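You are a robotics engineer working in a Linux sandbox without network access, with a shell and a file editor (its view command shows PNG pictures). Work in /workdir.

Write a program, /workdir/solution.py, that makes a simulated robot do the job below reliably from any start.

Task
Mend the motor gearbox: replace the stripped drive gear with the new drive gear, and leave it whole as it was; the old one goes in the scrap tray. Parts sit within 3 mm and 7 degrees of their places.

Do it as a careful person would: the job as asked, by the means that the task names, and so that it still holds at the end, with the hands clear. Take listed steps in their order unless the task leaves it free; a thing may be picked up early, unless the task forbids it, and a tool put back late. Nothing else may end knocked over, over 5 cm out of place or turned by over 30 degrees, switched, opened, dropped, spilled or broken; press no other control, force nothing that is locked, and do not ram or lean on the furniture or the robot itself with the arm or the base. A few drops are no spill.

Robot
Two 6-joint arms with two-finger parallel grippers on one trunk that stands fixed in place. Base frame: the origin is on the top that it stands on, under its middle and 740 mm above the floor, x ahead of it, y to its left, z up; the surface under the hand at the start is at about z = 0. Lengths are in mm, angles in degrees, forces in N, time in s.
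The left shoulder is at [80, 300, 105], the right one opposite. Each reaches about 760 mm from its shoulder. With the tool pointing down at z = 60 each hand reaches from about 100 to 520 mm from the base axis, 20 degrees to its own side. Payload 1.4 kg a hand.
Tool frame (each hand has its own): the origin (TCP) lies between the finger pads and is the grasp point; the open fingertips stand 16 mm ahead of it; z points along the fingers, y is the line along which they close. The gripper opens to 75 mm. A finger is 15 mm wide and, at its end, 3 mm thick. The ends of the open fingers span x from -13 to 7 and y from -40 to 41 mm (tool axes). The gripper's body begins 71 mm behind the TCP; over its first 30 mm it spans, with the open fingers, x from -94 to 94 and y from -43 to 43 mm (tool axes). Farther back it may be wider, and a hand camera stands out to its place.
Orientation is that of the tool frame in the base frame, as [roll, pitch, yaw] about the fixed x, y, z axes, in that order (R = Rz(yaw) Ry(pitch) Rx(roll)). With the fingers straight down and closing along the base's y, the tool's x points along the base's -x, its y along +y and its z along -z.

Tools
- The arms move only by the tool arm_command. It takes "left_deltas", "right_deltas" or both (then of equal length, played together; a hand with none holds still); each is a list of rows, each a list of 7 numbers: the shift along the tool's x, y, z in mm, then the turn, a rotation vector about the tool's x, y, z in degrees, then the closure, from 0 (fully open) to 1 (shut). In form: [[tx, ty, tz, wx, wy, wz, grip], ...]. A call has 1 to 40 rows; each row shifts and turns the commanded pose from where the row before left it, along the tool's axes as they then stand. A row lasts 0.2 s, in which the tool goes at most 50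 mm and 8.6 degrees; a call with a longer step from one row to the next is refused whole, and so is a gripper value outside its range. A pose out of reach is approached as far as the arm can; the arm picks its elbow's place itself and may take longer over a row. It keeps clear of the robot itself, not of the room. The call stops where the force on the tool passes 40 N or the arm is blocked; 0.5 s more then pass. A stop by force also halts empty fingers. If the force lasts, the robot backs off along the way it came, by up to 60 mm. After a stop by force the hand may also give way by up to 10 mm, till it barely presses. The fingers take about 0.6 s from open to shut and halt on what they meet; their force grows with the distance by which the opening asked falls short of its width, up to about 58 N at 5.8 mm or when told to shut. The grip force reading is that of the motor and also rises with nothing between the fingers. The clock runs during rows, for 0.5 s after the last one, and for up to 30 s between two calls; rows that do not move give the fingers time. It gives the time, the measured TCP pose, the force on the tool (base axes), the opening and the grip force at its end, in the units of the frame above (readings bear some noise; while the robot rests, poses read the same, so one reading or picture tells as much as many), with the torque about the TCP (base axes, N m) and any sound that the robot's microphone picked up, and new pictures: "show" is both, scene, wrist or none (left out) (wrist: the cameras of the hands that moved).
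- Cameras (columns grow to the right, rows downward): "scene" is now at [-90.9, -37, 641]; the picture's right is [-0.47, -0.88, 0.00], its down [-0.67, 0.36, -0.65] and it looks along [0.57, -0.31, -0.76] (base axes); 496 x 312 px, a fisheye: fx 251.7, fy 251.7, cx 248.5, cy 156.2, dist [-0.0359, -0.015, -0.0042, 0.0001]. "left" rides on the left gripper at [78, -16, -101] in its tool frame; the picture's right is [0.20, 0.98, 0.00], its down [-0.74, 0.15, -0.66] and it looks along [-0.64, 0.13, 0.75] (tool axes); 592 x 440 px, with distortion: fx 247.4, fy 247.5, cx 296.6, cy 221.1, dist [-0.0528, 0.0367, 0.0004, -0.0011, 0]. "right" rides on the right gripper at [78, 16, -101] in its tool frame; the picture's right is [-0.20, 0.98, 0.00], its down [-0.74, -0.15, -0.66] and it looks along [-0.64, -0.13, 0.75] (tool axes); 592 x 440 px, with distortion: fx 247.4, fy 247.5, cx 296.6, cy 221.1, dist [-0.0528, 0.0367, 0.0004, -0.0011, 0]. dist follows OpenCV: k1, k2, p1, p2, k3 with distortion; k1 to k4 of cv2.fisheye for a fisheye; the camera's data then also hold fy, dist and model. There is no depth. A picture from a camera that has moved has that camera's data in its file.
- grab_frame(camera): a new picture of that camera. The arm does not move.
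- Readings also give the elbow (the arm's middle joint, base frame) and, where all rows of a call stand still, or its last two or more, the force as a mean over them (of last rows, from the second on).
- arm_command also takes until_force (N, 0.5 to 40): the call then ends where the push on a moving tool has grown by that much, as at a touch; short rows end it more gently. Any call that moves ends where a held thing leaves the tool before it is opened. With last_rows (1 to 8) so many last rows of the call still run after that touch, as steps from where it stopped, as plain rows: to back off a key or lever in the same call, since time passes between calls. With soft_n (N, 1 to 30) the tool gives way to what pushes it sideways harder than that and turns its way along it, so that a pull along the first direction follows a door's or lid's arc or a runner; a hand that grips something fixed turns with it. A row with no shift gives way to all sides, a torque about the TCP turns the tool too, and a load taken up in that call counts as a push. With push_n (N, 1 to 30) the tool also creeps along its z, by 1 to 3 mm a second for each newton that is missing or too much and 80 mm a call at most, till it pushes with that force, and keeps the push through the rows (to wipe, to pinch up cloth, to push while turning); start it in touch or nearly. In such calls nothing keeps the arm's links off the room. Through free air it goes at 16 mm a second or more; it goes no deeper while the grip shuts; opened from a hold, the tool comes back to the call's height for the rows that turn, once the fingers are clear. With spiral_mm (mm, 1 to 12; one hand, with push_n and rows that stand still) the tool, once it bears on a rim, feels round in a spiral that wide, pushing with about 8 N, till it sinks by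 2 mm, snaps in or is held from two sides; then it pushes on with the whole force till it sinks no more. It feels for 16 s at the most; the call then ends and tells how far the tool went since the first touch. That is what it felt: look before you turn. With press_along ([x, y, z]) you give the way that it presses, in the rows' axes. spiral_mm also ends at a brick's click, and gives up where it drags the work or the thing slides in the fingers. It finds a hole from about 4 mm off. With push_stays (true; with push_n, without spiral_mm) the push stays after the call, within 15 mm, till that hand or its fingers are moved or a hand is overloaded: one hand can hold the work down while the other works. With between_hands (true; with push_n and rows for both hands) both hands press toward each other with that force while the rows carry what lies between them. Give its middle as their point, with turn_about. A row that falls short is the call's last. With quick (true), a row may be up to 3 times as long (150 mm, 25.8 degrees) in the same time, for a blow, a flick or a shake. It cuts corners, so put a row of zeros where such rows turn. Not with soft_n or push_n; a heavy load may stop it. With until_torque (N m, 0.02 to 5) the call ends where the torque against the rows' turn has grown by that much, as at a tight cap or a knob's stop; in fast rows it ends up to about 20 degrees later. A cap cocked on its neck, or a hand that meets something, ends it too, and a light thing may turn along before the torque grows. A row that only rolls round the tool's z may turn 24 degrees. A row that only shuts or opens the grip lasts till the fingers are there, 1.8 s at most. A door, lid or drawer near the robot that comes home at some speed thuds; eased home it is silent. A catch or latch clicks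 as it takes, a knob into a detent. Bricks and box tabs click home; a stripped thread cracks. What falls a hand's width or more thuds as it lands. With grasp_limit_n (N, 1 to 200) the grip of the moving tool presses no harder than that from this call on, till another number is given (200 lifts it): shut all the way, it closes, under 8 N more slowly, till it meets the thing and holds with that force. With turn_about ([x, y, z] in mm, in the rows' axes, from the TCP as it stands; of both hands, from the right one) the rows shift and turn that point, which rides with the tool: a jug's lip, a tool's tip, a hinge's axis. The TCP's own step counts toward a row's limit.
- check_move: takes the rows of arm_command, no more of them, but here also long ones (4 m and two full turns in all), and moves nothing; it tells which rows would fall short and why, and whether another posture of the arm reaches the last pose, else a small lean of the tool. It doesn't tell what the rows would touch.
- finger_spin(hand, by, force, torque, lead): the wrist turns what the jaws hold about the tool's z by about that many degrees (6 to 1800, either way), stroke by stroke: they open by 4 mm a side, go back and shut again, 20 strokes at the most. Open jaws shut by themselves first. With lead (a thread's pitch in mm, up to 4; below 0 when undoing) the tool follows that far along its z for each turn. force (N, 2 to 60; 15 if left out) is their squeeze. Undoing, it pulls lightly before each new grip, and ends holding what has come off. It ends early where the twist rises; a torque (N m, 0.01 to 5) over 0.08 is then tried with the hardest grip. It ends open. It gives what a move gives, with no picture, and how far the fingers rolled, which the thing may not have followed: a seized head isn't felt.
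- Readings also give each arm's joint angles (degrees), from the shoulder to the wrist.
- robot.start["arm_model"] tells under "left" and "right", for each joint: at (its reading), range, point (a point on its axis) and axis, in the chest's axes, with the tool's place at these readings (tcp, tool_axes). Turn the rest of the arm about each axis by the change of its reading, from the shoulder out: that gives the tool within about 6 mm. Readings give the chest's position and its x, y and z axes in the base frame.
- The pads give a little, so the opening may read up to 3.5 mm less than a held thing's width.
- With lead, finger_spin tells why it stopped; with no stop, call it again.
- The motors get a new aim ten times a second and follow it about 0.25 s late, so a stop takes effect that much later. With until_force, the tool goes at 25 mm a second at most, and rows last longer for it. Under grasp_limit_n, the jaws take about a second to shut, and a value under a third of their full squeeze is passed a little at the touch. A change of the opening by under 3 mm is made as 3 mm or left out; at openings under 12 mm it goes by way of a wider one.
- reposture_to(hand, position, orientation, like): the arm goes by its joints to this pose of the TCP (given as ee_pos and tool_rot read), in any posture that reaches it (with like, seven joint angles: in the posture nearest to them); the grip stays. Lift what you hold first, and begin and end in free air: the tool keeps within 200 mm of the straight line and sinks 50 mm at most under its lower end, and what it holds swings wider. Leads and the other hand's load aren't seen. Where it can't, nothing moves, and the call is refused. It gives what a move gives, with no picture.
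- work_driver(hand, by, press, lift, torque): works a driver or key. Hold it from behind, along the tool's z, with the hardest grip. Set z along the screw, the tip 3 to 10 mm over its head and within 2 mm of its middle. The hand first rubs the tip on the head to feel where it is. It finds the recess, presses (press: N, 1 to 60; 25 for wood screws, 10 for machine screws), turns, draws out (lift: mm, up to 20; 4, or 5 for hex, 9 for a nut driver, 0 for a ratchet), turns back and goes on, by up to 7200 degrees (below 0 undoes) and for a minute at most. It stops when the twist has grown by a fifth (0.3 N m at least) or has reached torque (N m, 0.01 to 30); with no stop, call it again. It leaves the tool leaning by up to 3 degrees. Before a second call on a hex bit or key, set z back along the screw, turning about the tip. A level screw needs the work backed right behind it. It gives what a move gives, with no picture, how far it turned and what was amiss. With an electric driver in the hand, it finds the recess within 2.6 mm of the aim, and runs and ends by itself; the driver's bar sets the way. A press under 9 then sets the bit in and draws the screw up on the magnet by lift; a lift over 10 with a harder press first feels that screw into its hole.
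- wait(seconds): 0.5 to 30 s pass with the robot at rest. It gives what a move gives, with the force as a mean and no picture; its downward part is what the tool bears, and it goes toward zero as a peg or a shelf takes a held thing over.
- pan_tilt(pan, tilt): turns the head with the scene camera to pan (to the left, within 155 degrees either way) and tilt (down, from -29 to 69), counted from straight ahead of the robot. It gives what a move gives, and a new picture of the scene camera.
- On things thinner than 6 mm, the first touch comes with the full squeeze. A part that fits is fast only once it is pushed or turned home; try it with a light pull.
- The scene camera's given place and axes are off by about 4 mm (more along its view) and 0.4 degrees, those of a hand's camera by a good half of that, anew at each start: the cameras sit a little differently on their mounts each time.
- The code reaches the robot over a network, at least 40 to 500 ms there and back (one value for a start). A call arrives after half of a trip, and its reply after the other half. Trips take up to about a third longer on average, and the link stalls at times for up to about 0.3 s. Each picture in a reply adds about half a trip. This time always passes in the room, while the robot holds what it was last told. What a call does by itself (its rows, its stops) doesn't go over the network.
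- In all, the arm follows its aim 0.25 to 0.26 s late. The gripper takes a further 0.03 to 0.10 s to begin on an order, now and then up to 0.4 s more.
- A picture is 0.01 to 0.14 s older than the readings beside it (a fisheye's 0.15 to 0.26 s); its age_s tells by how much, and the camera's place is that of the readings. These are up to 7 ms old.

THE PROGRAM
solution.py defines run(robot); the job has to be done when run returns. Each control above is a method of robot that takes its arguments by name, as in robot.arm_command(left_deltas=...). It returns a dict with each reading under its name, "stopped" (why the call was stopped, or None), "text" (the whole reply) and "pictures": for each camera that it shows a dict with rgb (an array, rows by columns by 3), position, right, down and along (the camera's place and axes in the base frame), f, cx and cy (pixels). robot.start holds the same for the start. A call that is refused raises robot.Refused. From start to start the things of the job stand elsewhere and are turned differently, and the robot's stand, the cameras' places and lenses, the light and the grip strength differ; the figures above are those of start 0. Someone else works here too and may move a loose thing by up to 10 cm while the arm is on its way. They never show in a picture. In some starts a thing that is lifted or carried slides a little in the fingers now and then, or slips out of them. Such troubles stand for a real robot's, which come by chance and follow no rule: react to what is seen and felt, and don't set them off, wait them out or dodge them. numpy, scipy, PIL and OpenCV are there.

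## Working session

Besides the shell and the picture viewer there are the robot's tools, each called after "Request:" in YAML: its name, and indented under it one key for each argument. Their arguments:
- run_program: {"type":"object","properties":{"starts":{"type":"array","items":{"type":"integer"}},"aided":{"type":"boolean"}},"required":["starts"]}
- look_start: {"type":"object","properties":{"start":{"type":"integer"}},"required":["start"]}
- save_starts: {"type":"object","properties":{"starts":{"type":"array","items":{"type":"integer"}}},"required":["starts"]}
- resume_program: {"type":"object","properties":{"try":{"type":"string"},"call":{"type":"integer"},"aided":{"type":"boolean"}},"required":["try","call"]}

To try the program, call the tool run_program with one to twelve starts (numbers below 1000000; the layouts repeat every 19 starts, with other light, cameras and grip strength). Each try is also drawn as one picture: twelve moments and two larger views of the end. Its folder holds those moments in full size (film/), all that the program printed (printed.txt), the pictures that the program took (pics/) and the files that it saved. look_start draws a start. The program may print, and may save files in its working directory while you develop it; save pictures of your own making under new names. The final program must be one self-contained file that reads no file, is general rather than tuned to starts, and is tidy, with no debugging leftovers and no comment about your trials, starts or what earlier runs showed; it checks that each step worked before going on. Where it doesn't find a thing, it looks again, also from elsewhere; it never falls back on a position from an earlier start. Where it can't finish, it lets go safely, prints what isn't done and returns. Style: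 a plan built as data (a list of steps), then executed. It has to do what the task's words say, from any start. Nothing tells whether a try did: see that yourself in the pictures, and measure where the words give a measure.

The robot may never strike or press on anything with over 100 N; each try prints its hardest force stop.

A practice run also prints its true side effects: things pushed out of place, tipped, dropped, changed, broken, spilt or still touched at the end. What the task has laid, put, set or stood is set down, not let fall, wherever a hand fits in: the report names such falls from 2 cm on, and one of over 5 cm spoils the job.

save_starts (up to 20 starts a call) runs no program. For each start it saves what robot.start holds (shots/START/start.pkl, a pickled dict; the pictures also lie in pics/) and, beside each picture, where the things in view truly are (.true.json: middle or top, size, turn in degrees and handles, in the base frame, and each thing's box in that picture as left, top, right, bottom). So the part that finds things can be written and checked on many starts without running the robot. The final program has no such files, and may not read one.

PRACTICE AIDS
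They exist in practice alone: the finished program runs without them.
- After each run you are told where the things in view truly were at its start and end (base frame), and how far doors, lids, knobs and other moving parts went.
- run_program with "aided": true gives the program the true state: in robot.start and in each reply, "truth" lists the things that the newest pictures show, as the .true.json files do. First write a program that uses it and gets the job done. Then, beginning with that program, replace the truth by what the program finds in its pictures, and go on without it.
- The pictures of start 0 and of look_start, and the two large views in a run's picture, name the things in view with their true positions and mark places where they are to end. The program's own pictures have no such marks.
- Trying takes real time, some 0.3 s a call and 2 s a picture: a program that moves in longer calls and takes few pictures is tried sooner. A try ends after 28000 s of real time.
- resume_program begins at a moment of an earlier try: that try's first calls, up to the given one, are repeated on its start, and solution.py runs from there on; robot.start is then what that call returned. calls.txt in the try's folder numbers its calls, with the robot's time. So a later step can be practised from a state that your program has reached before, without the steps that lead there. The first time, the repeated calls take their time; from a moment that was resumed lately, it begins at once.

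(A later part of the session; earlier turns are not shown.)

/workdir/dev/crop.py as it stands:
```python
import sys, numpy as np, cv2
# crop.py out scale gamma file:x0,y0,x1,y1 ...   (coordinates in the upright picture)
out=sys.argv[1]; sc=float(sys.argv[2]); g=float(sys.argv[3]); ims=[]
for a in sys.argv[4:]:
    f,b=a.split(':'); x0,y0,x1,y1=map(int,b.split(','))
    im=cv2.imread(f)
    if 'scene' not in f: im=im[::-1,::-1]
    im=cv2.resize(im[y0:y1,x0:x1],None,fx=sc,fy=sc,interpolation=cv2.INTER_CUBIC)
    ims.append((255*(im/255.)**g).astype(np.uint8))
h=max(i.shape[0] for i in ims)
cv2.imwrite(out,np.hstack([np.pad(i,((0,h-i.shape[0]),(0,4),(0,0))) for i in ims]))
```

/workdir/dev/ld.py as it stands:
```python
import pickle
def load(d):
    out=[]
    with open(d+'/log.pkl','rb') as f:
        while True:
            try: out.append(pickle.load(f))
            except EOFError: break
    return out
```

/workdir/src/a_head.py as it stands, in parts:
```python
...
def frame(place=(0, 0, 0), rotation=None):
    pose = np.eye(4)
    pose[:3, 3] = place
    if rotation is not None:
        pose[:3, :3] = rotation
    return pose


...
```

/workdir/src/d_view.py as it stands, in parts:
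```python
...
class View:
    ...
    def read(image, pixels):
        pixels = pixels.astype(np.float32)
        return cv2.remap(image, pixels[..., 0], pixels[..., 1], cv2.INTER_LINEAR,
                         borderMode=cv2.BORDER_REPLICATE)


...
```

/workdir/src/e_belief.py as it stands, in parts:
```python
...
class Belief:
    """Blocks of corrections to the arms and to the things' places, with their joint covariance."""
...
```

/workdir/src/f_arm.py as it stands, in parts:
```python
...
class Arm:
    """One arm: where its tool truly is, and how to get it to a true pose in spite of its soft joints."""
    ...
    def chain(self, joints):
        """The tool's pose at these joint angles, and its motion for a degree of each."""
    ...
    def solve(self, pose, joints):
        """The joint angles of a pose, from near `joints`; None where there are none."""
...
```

View /workdir/runs/005_start5/film.png

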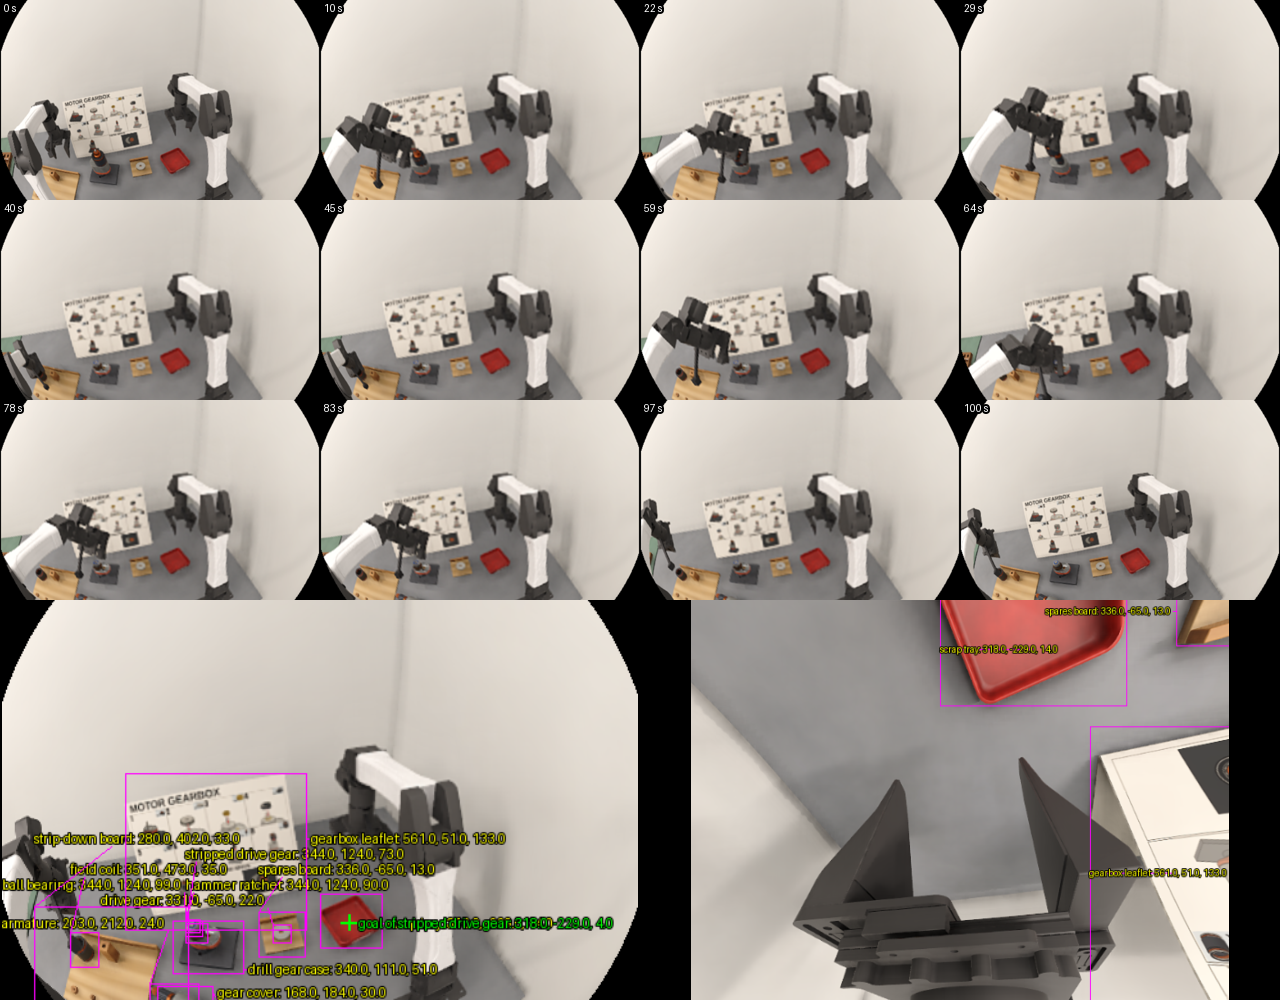

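```bash
cd /workdir/runs/005_start5; ls pics | grep png | tr '\n' ' '; python ../../dev/crop.py /tmp/a.png 4 0.8 pics/021_left.png:200,230,400,420 pics/025_left.png:200,250,400,440; python ../../dev/mont.py /tmp/b.png 3 0.55 v009.jpg v011.jpg v017.jpg v018.jpg v020.jpg v034.jpg; cat ../../dev/mont.py; python - <<'E'
import sys; sys.path.insert(0,'../../dev')
from ld import load
for t in load('.')[-1][1]['truth'].values(): print(t)
E
```

```text
000_left.png 000_right.png 000_scene.png 001_left.png 002_left.png 004_left.png 007_left.png 008_left.png 011_left.png 012_left.png 016_left.png 017_left.png 019_left.png 020_left.png 022_left.png 024_left.png 025_left.png 029_left.png 030_left.png 032_left.png 033_left.png 035_left.png 036_left.png 038_left.png 039_left.png 040_left.png 043_left.png 044_left.png 046_left.png 047_left.png 049_left.png import sys, numpy as np, cv2
# mont.py out cols scale [rot] files...
out=sys.argv[1]; cols=int(sys.argv[2]); sc=float(sys.argv[3]); fs=sys.argv[4:]
rot=fs[0]=='rot'
if rot: fs=fs[1:]
ims=[]
for f in fs:
    im=cv2.imread(f)
    if rot and 'scene' not in f: im=im[::-1,::-1]
    im=cv2.resize(im,None,fx=sc,fy=sc,interpolation=cv2.INTER_CUBIC)
    cv2.putText(im,f.split('/')[-1][:-4],(5,15),0,0.5,(0,255,255),1); ims.append(im)
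h=max(i.shape[0] for i in ims); w=max(i.shape[1] for i in ims)
ims=[np.pad(i,((0,h-i.shape[0]),(0,w-i.shape[1]),(0,0))) for i in ims]
while len(ims)%cols: ims.append(np.zeros_like(ims[0]))
cv2.imwrite(out,np.vstack([np.hstack(ims[i:i+cols]) for i in range(0,len(ims),cols)]))
{'name': 'drill gear case', 'centre': [340.0, 111.0, 51.0], 'size': [132.0, 110.0, 102.0], 'yaw': -107.0, 'tilt': 0, 'foot_top_z': [0.0, 103.0]}
{'name': 'drive gear', 'centre': [331.0, -65.0, 22.0], 'size': [43.0, 42.0, 10.0], 'yaw': -93.0, 'tilt': 0, 'foot_top_z': [17.0, 27.0]}
{'name': 'armature', 'centre': [203.0, 212.0, 24.0], 'size': [34.0, 34.0, 138.0], 'yaw': -25.0, 'tilt': 101, 'foot_top_z': [-13.0, 60.0]}
{'name': 'field coil', 'centre': [351.0, 473.0, 35.0], 'size': [55.0, 54.0, 52.0], 'yaw': -46.0, 'tilt': 0, 'foot_top_z': [9.0, 61.0]}
{'name': 'gear cover', 'centre': [168.0, 184.0, 30.0], 'size': [79.0, 56.0, 48.0], 'yaw': -35.0, 'tilt': 95, 'foot_top_z': [0.0, 60.0]}
{'name': 'scrap', 'top': [318.0, -229.0, 4.0], 'size': [104.0, 104.0], 'yaw': -80.0}
{'name': 'scrap tray', 'centre': [318.0, -229.0, 14.0], 'size': [110.0, 110.0, 28.0], 'yaw': -80.0, 'tilt': 0, 'foot_top_z': [0.0, 28.0]}
{'name': 'strip-down board', 'centre': [280.0, 402.0, 33.0], 'size': [270.0, 230.0, 65.0], 'yaw': -105.0, 'tilt': 0, 'foot_top_z': [0.0, 65.0]}
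{'name': 'spares board', 'centre': [336.0, -65.0, 13.0], 'size': [90.0, 90.0, 25.0], 'yaw': -93.0, 'tilt': 0, 'foot_top_z': [0.0, 25.0]}
{'name': 'gearbox leaflet', 'centre': [561.0, 51.0, 133.0], 'size': [420.0, 193.0, 265.0], 'yaw': -90.0, 'tilt': 0, 'foot_top_z': [0.0, 265.0]}
{'name': 'spindle spacer', 'centre': [344.0, 124.0, 82.0], 'size': [20.0, 20.0, 8.0], 'yaw': -107.0, 'tilt': 0, 'foot_top_z': [78.0, 86.0]}
{'name': 'hammer ratchet', 'centre': [344.0, 124.0, 90.0], 'size': [32.0, 32.0, 9.0], 'yaw': -107.0, 'tilt': 0, 'foot_top_z': [86.0, 95.0]}
{'name': 'ball bearing', 'centre': [344.0, 124.0, 99.0], 'size': [26.0, 26.0, 8.0], 'yaw': -107.0, 'tilt': 0, 'foot_top_z': [95.0, 103.0]}
{'name': 'stripped drive gear', 'centre': [344.0, 124.0, 73.0], 'size': [43.0, 42.0, 10.0], 'yaw': -107.0, 'tilt': 0, 'foot_top_z': [68.0, 78.0]}[ WARN:0@0.012] global loadsave.cpp:275 findDecoder imread_('pics/021_left.png'): can't open/read file: check file path/integrity
Traceback (most recent call last):
  File "/workdir/runs/005_start5/../../dev/crop.py", line 7, in <module>
    if 'scene' not in f: im=im[::-1,::-1]
                            ~~^^^^^^^^^^^
TypeError: 'NoneType' object is not subscriptable
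```

View /tmp/a.png

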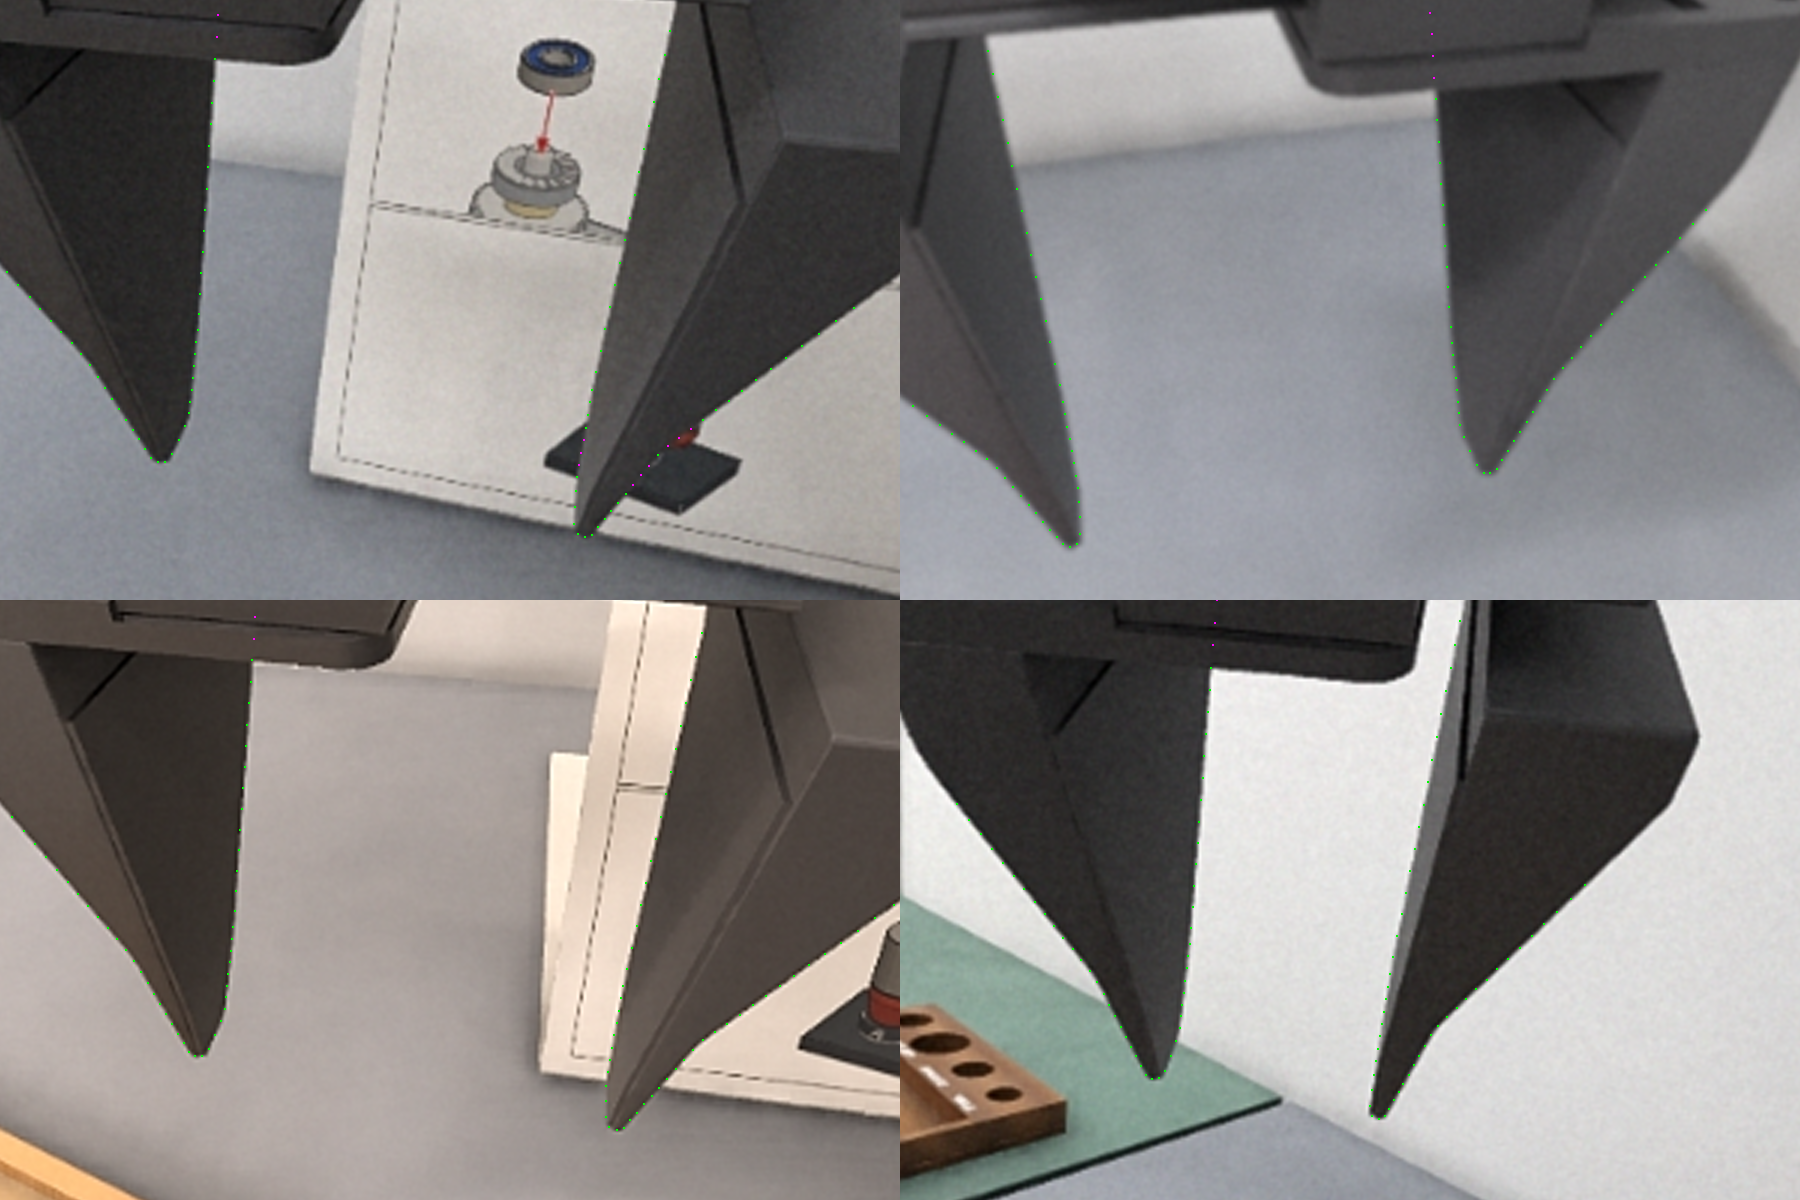

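View /tmp/b.png

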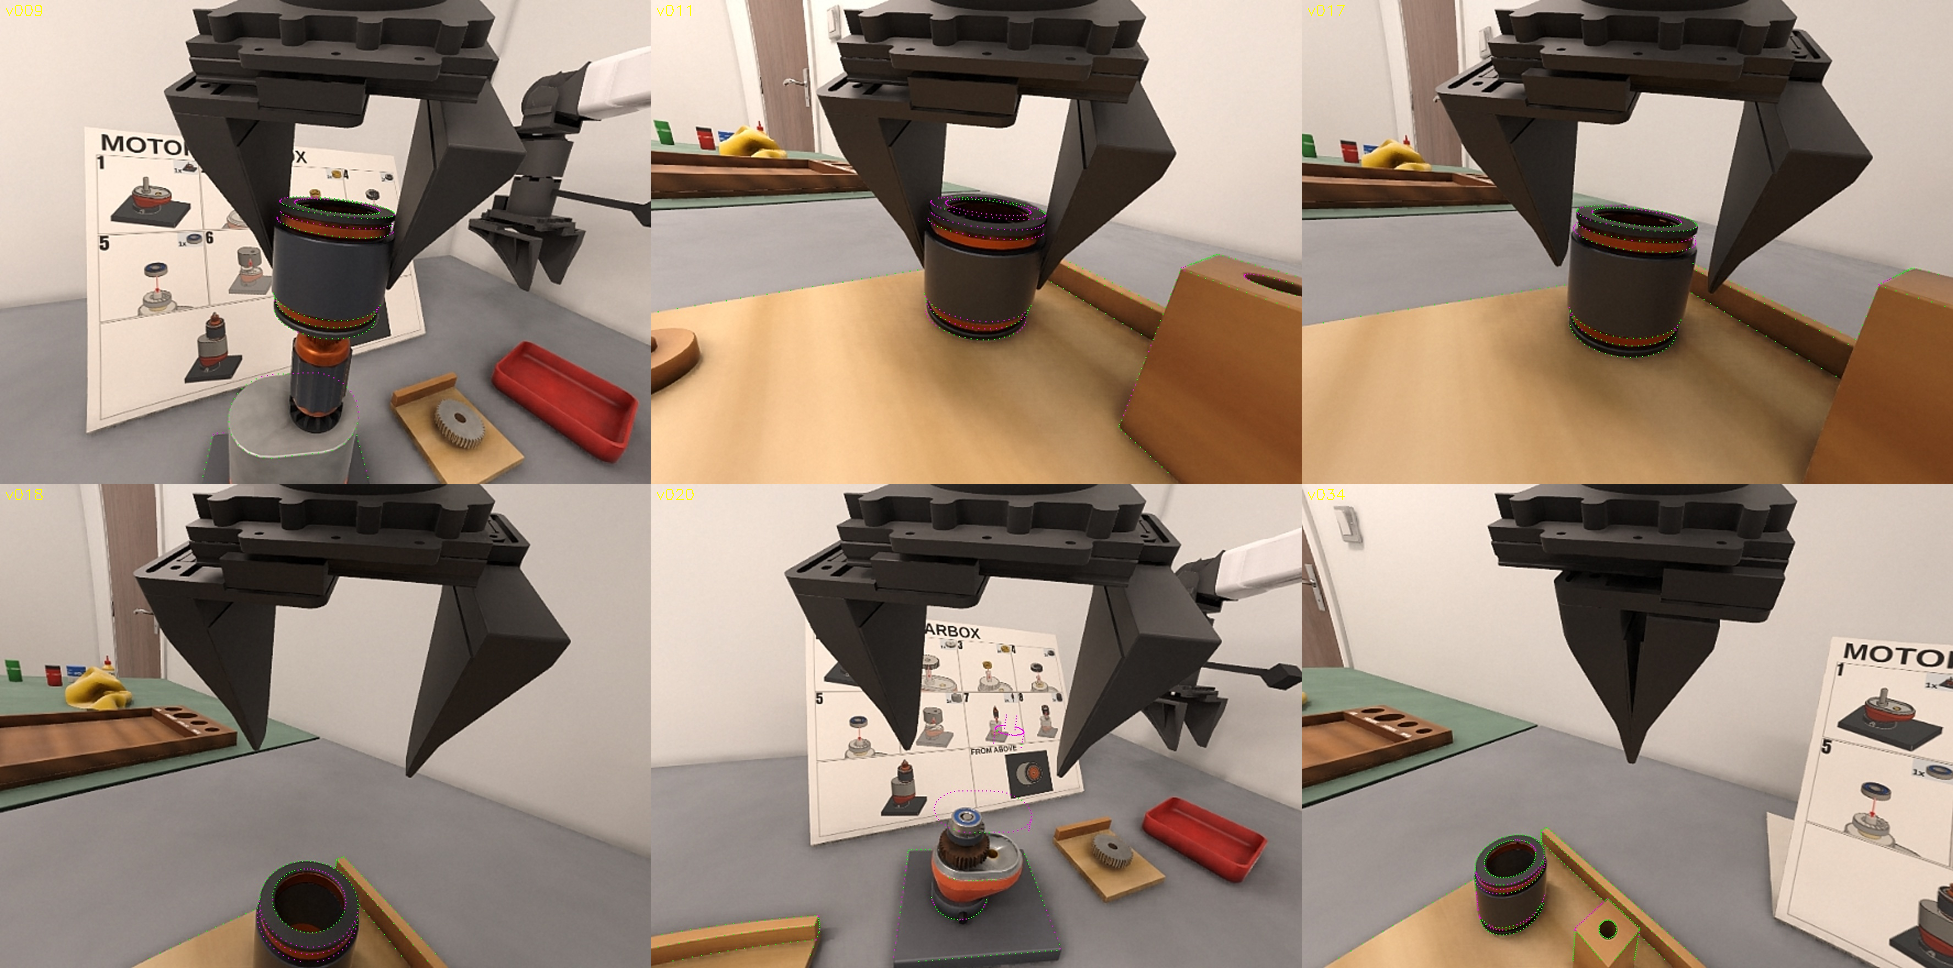

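```bash
cd /workdir/runs/005_start5; python ../../dev/crop.py /tmp/a.png 4 0.8 pics/032_left.png:210,170,400,400 pics/039_left.png:200,240,400,440 pics/012_left.png:230,280,350,440
```

```text
(no output)
```

View /tmp/a.png

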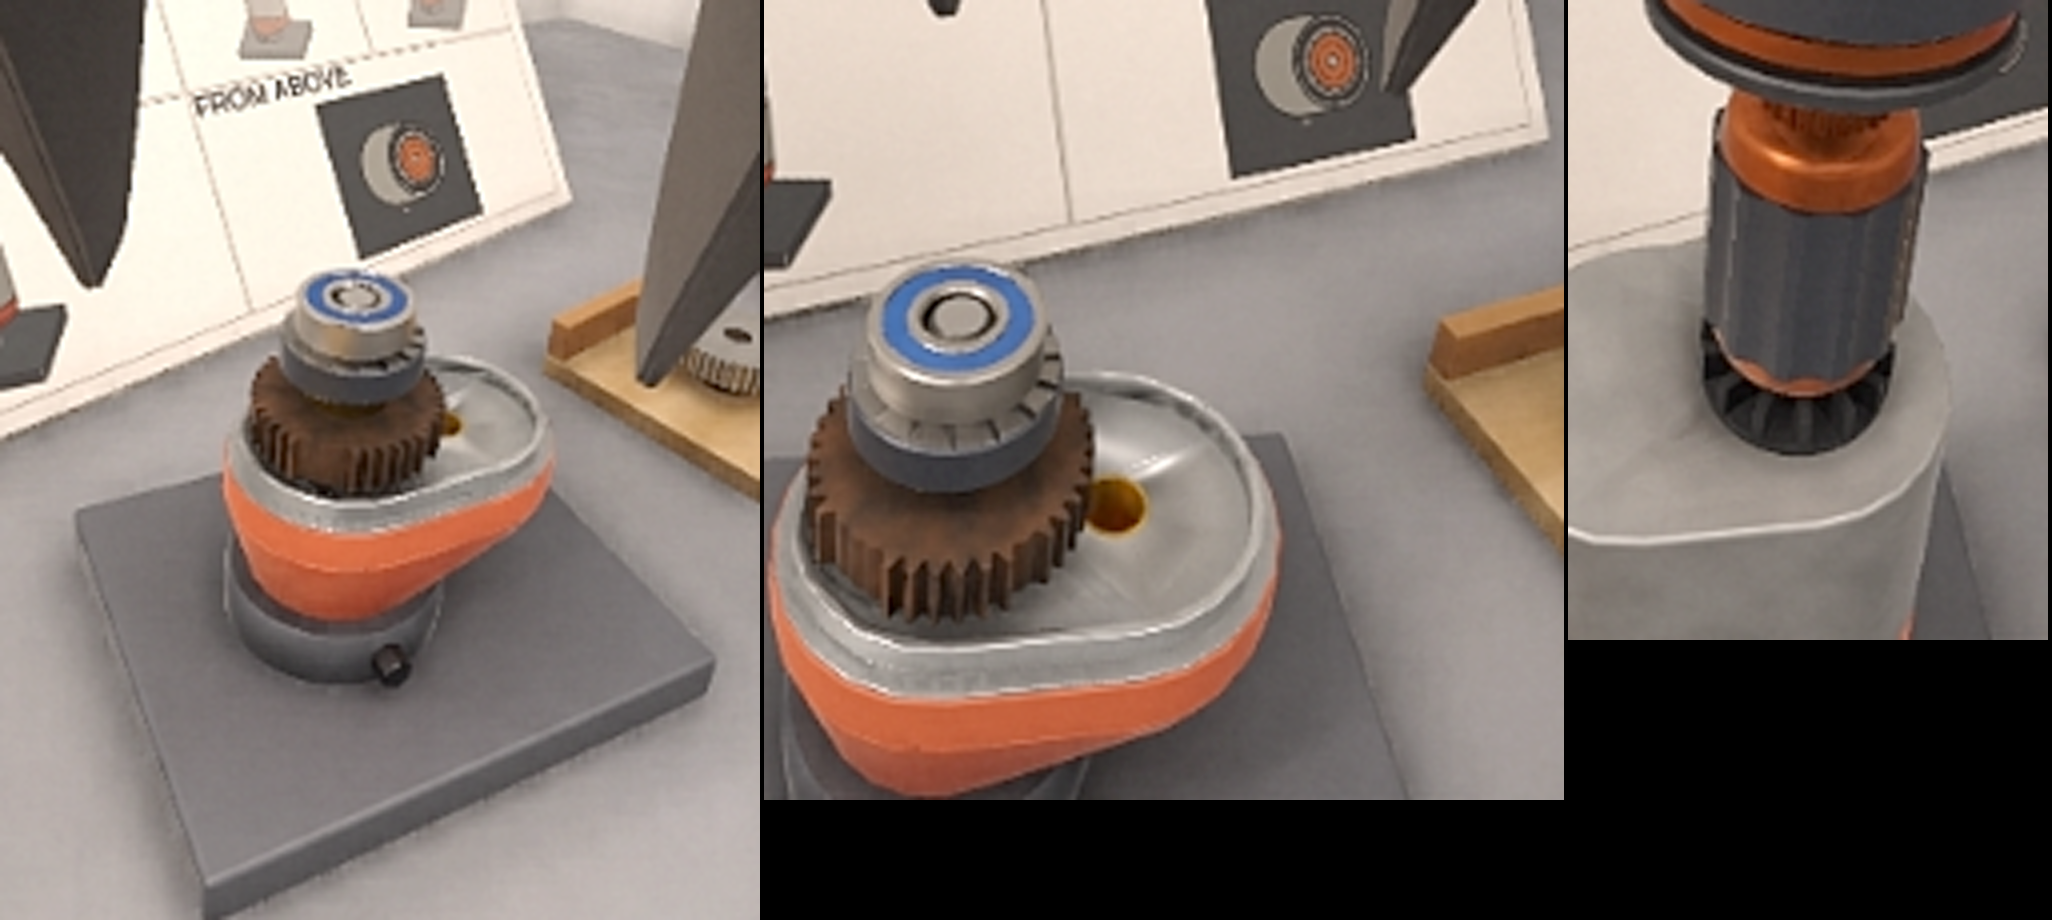

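```bash
cd /workdir/dev; export OMP_NUM_THREADS=1; cat > vz.py <<'E'
import sys,os,glob
src=''.join(open(f).read() for f in sorted(glob.glob('/workdir/src/[a-z]_*.py')))+open('/workdir/dev/dbg.py').read()
exec(compile(src,'src','exec'))
from ld import load
def campose(p):
    return frame(p['position'],Rotation.from_matrix(np.array([p['right'],p['down'],p['along']]).T).as_matrix())
def toolpose(r,side): return frame(r[side+'_ee_pos'],Rotation.from_euler('xyz',r[side+'_tool_rot'],degrees=True).as_matrix())
def tile(ims,cols,out):
    h=max(i.shape[0] for i in ims); w=max(i.shape[1] for i in ims)
    ims=[np.pad(i,((0,h-i.shape[0]),(0,w-i.shape[1]),(0,0))) for i in ims]
    while len(ims)%cols: ims.append(np.zeros_like(ims[0]))
    cv2.imwrite(out,np.vstack([np.hstack(ims[i:i+cols]) for i in range(0,len(ims),cols)]))
class Fake:
    def __init__(s,n): s.start=pickle.load(open(f'/workdir/shots/{n}/start.pkl','rb'))
E
cat > t.py <<'E'
from vz import *
A=Arm(Fake(5),'left',Belief())
Ls={d['n']:d for t,d in load('../runs/005_start5')}
for n,e,F in ((9,[-6.55,4.94,-13.65,2.14,3.,-0.1],5.8),(11,[-9.91,-6.49,-7.45,-1.95,2.11,0.03],4.5)):
    P,J=A.chain(Ls[n]['joints']); dq=np.linalg.solve(J,e); print(Ls[n]['joints'],'dq',dq,'Jz mm/deg',J[2],'dq/Jz',dq/J[2])
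print(A.points,A.axes,A.rest,A.tip)
E
python t.py; cat ../runs/005_start5/calls.txt | head -12
```

```text
[35.92 -3.09 87.45 63.69 89.08  2.04] dq [-0.07  0.78  1.17  1.74 -0.11 -0.13] Jz mm/deg [-0.   -5.47 -5.72 -1.57 -0.06  0.03] dq/Jz [  inf -0.14 -0.2  -1.11  1.74 -5.03]
[-31.96  -2.88 129.17  21.19  88.76   0.87] dq [-0.26  0.12  0.62  2.09 -0.57  0.1 ] Jz mm/deg [ 0.   -5.44 -5.67 -1.61 -0.06  0.02] dq/Jz [ -inf -0.02 -0.11 -1.3   9.07  4.82]
[[ 60.1 299.9  64.2]
 [ 80.1 299.7 105.1]
 [192.9 298.9 343.8]
 [444.9 297.2 354.5]
 [483.3 296.9 279.9]
 [443.2 297.  245.2]] [[ 0.    0.   -1.  ]
 [ 0.01  1.    0.  ]
 [ 0.01  1.    0.  ]
 [ 0.01  1.    0.  ]
 [ 1.   -0.01 -0.01]
 [ 0.01  0.    1.  ]] [ 0.41 25.29 76.06 79.51 89.73  0.51] [[ -1.    -0.    -0.01 397.3 ]
 [ -0.     1.    -0.   296.3 ]
 [  0.02  -0.    -1.   114.9 ]
 [  0.     0.     0.     1.  ]]
1 4.3 s arm_command
2 9.6 s arm_command
3 12.7 s arm_command
4 16.0 s arm_command
5 18.4 s arm_command
6 21.8 s arm_command
7 24.0 s arm_command
8 24.4 s grab_frame
9 28.9 s arm_command
10 34.1 s arm_command
11 37.2 s arm_command
12 39.8 s arm_command/workdir/dev/t.py:5: RuntimeWarning: divide by zero encountered in divide
  P,J=A.chain(Ls[n]['joints']); dq=np.linalg.solve(J,e); print(Ls[n]['joints'],'dq',dq,'Jz mm/deg',J[2],'dq/Jz',dq/J[2])
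```

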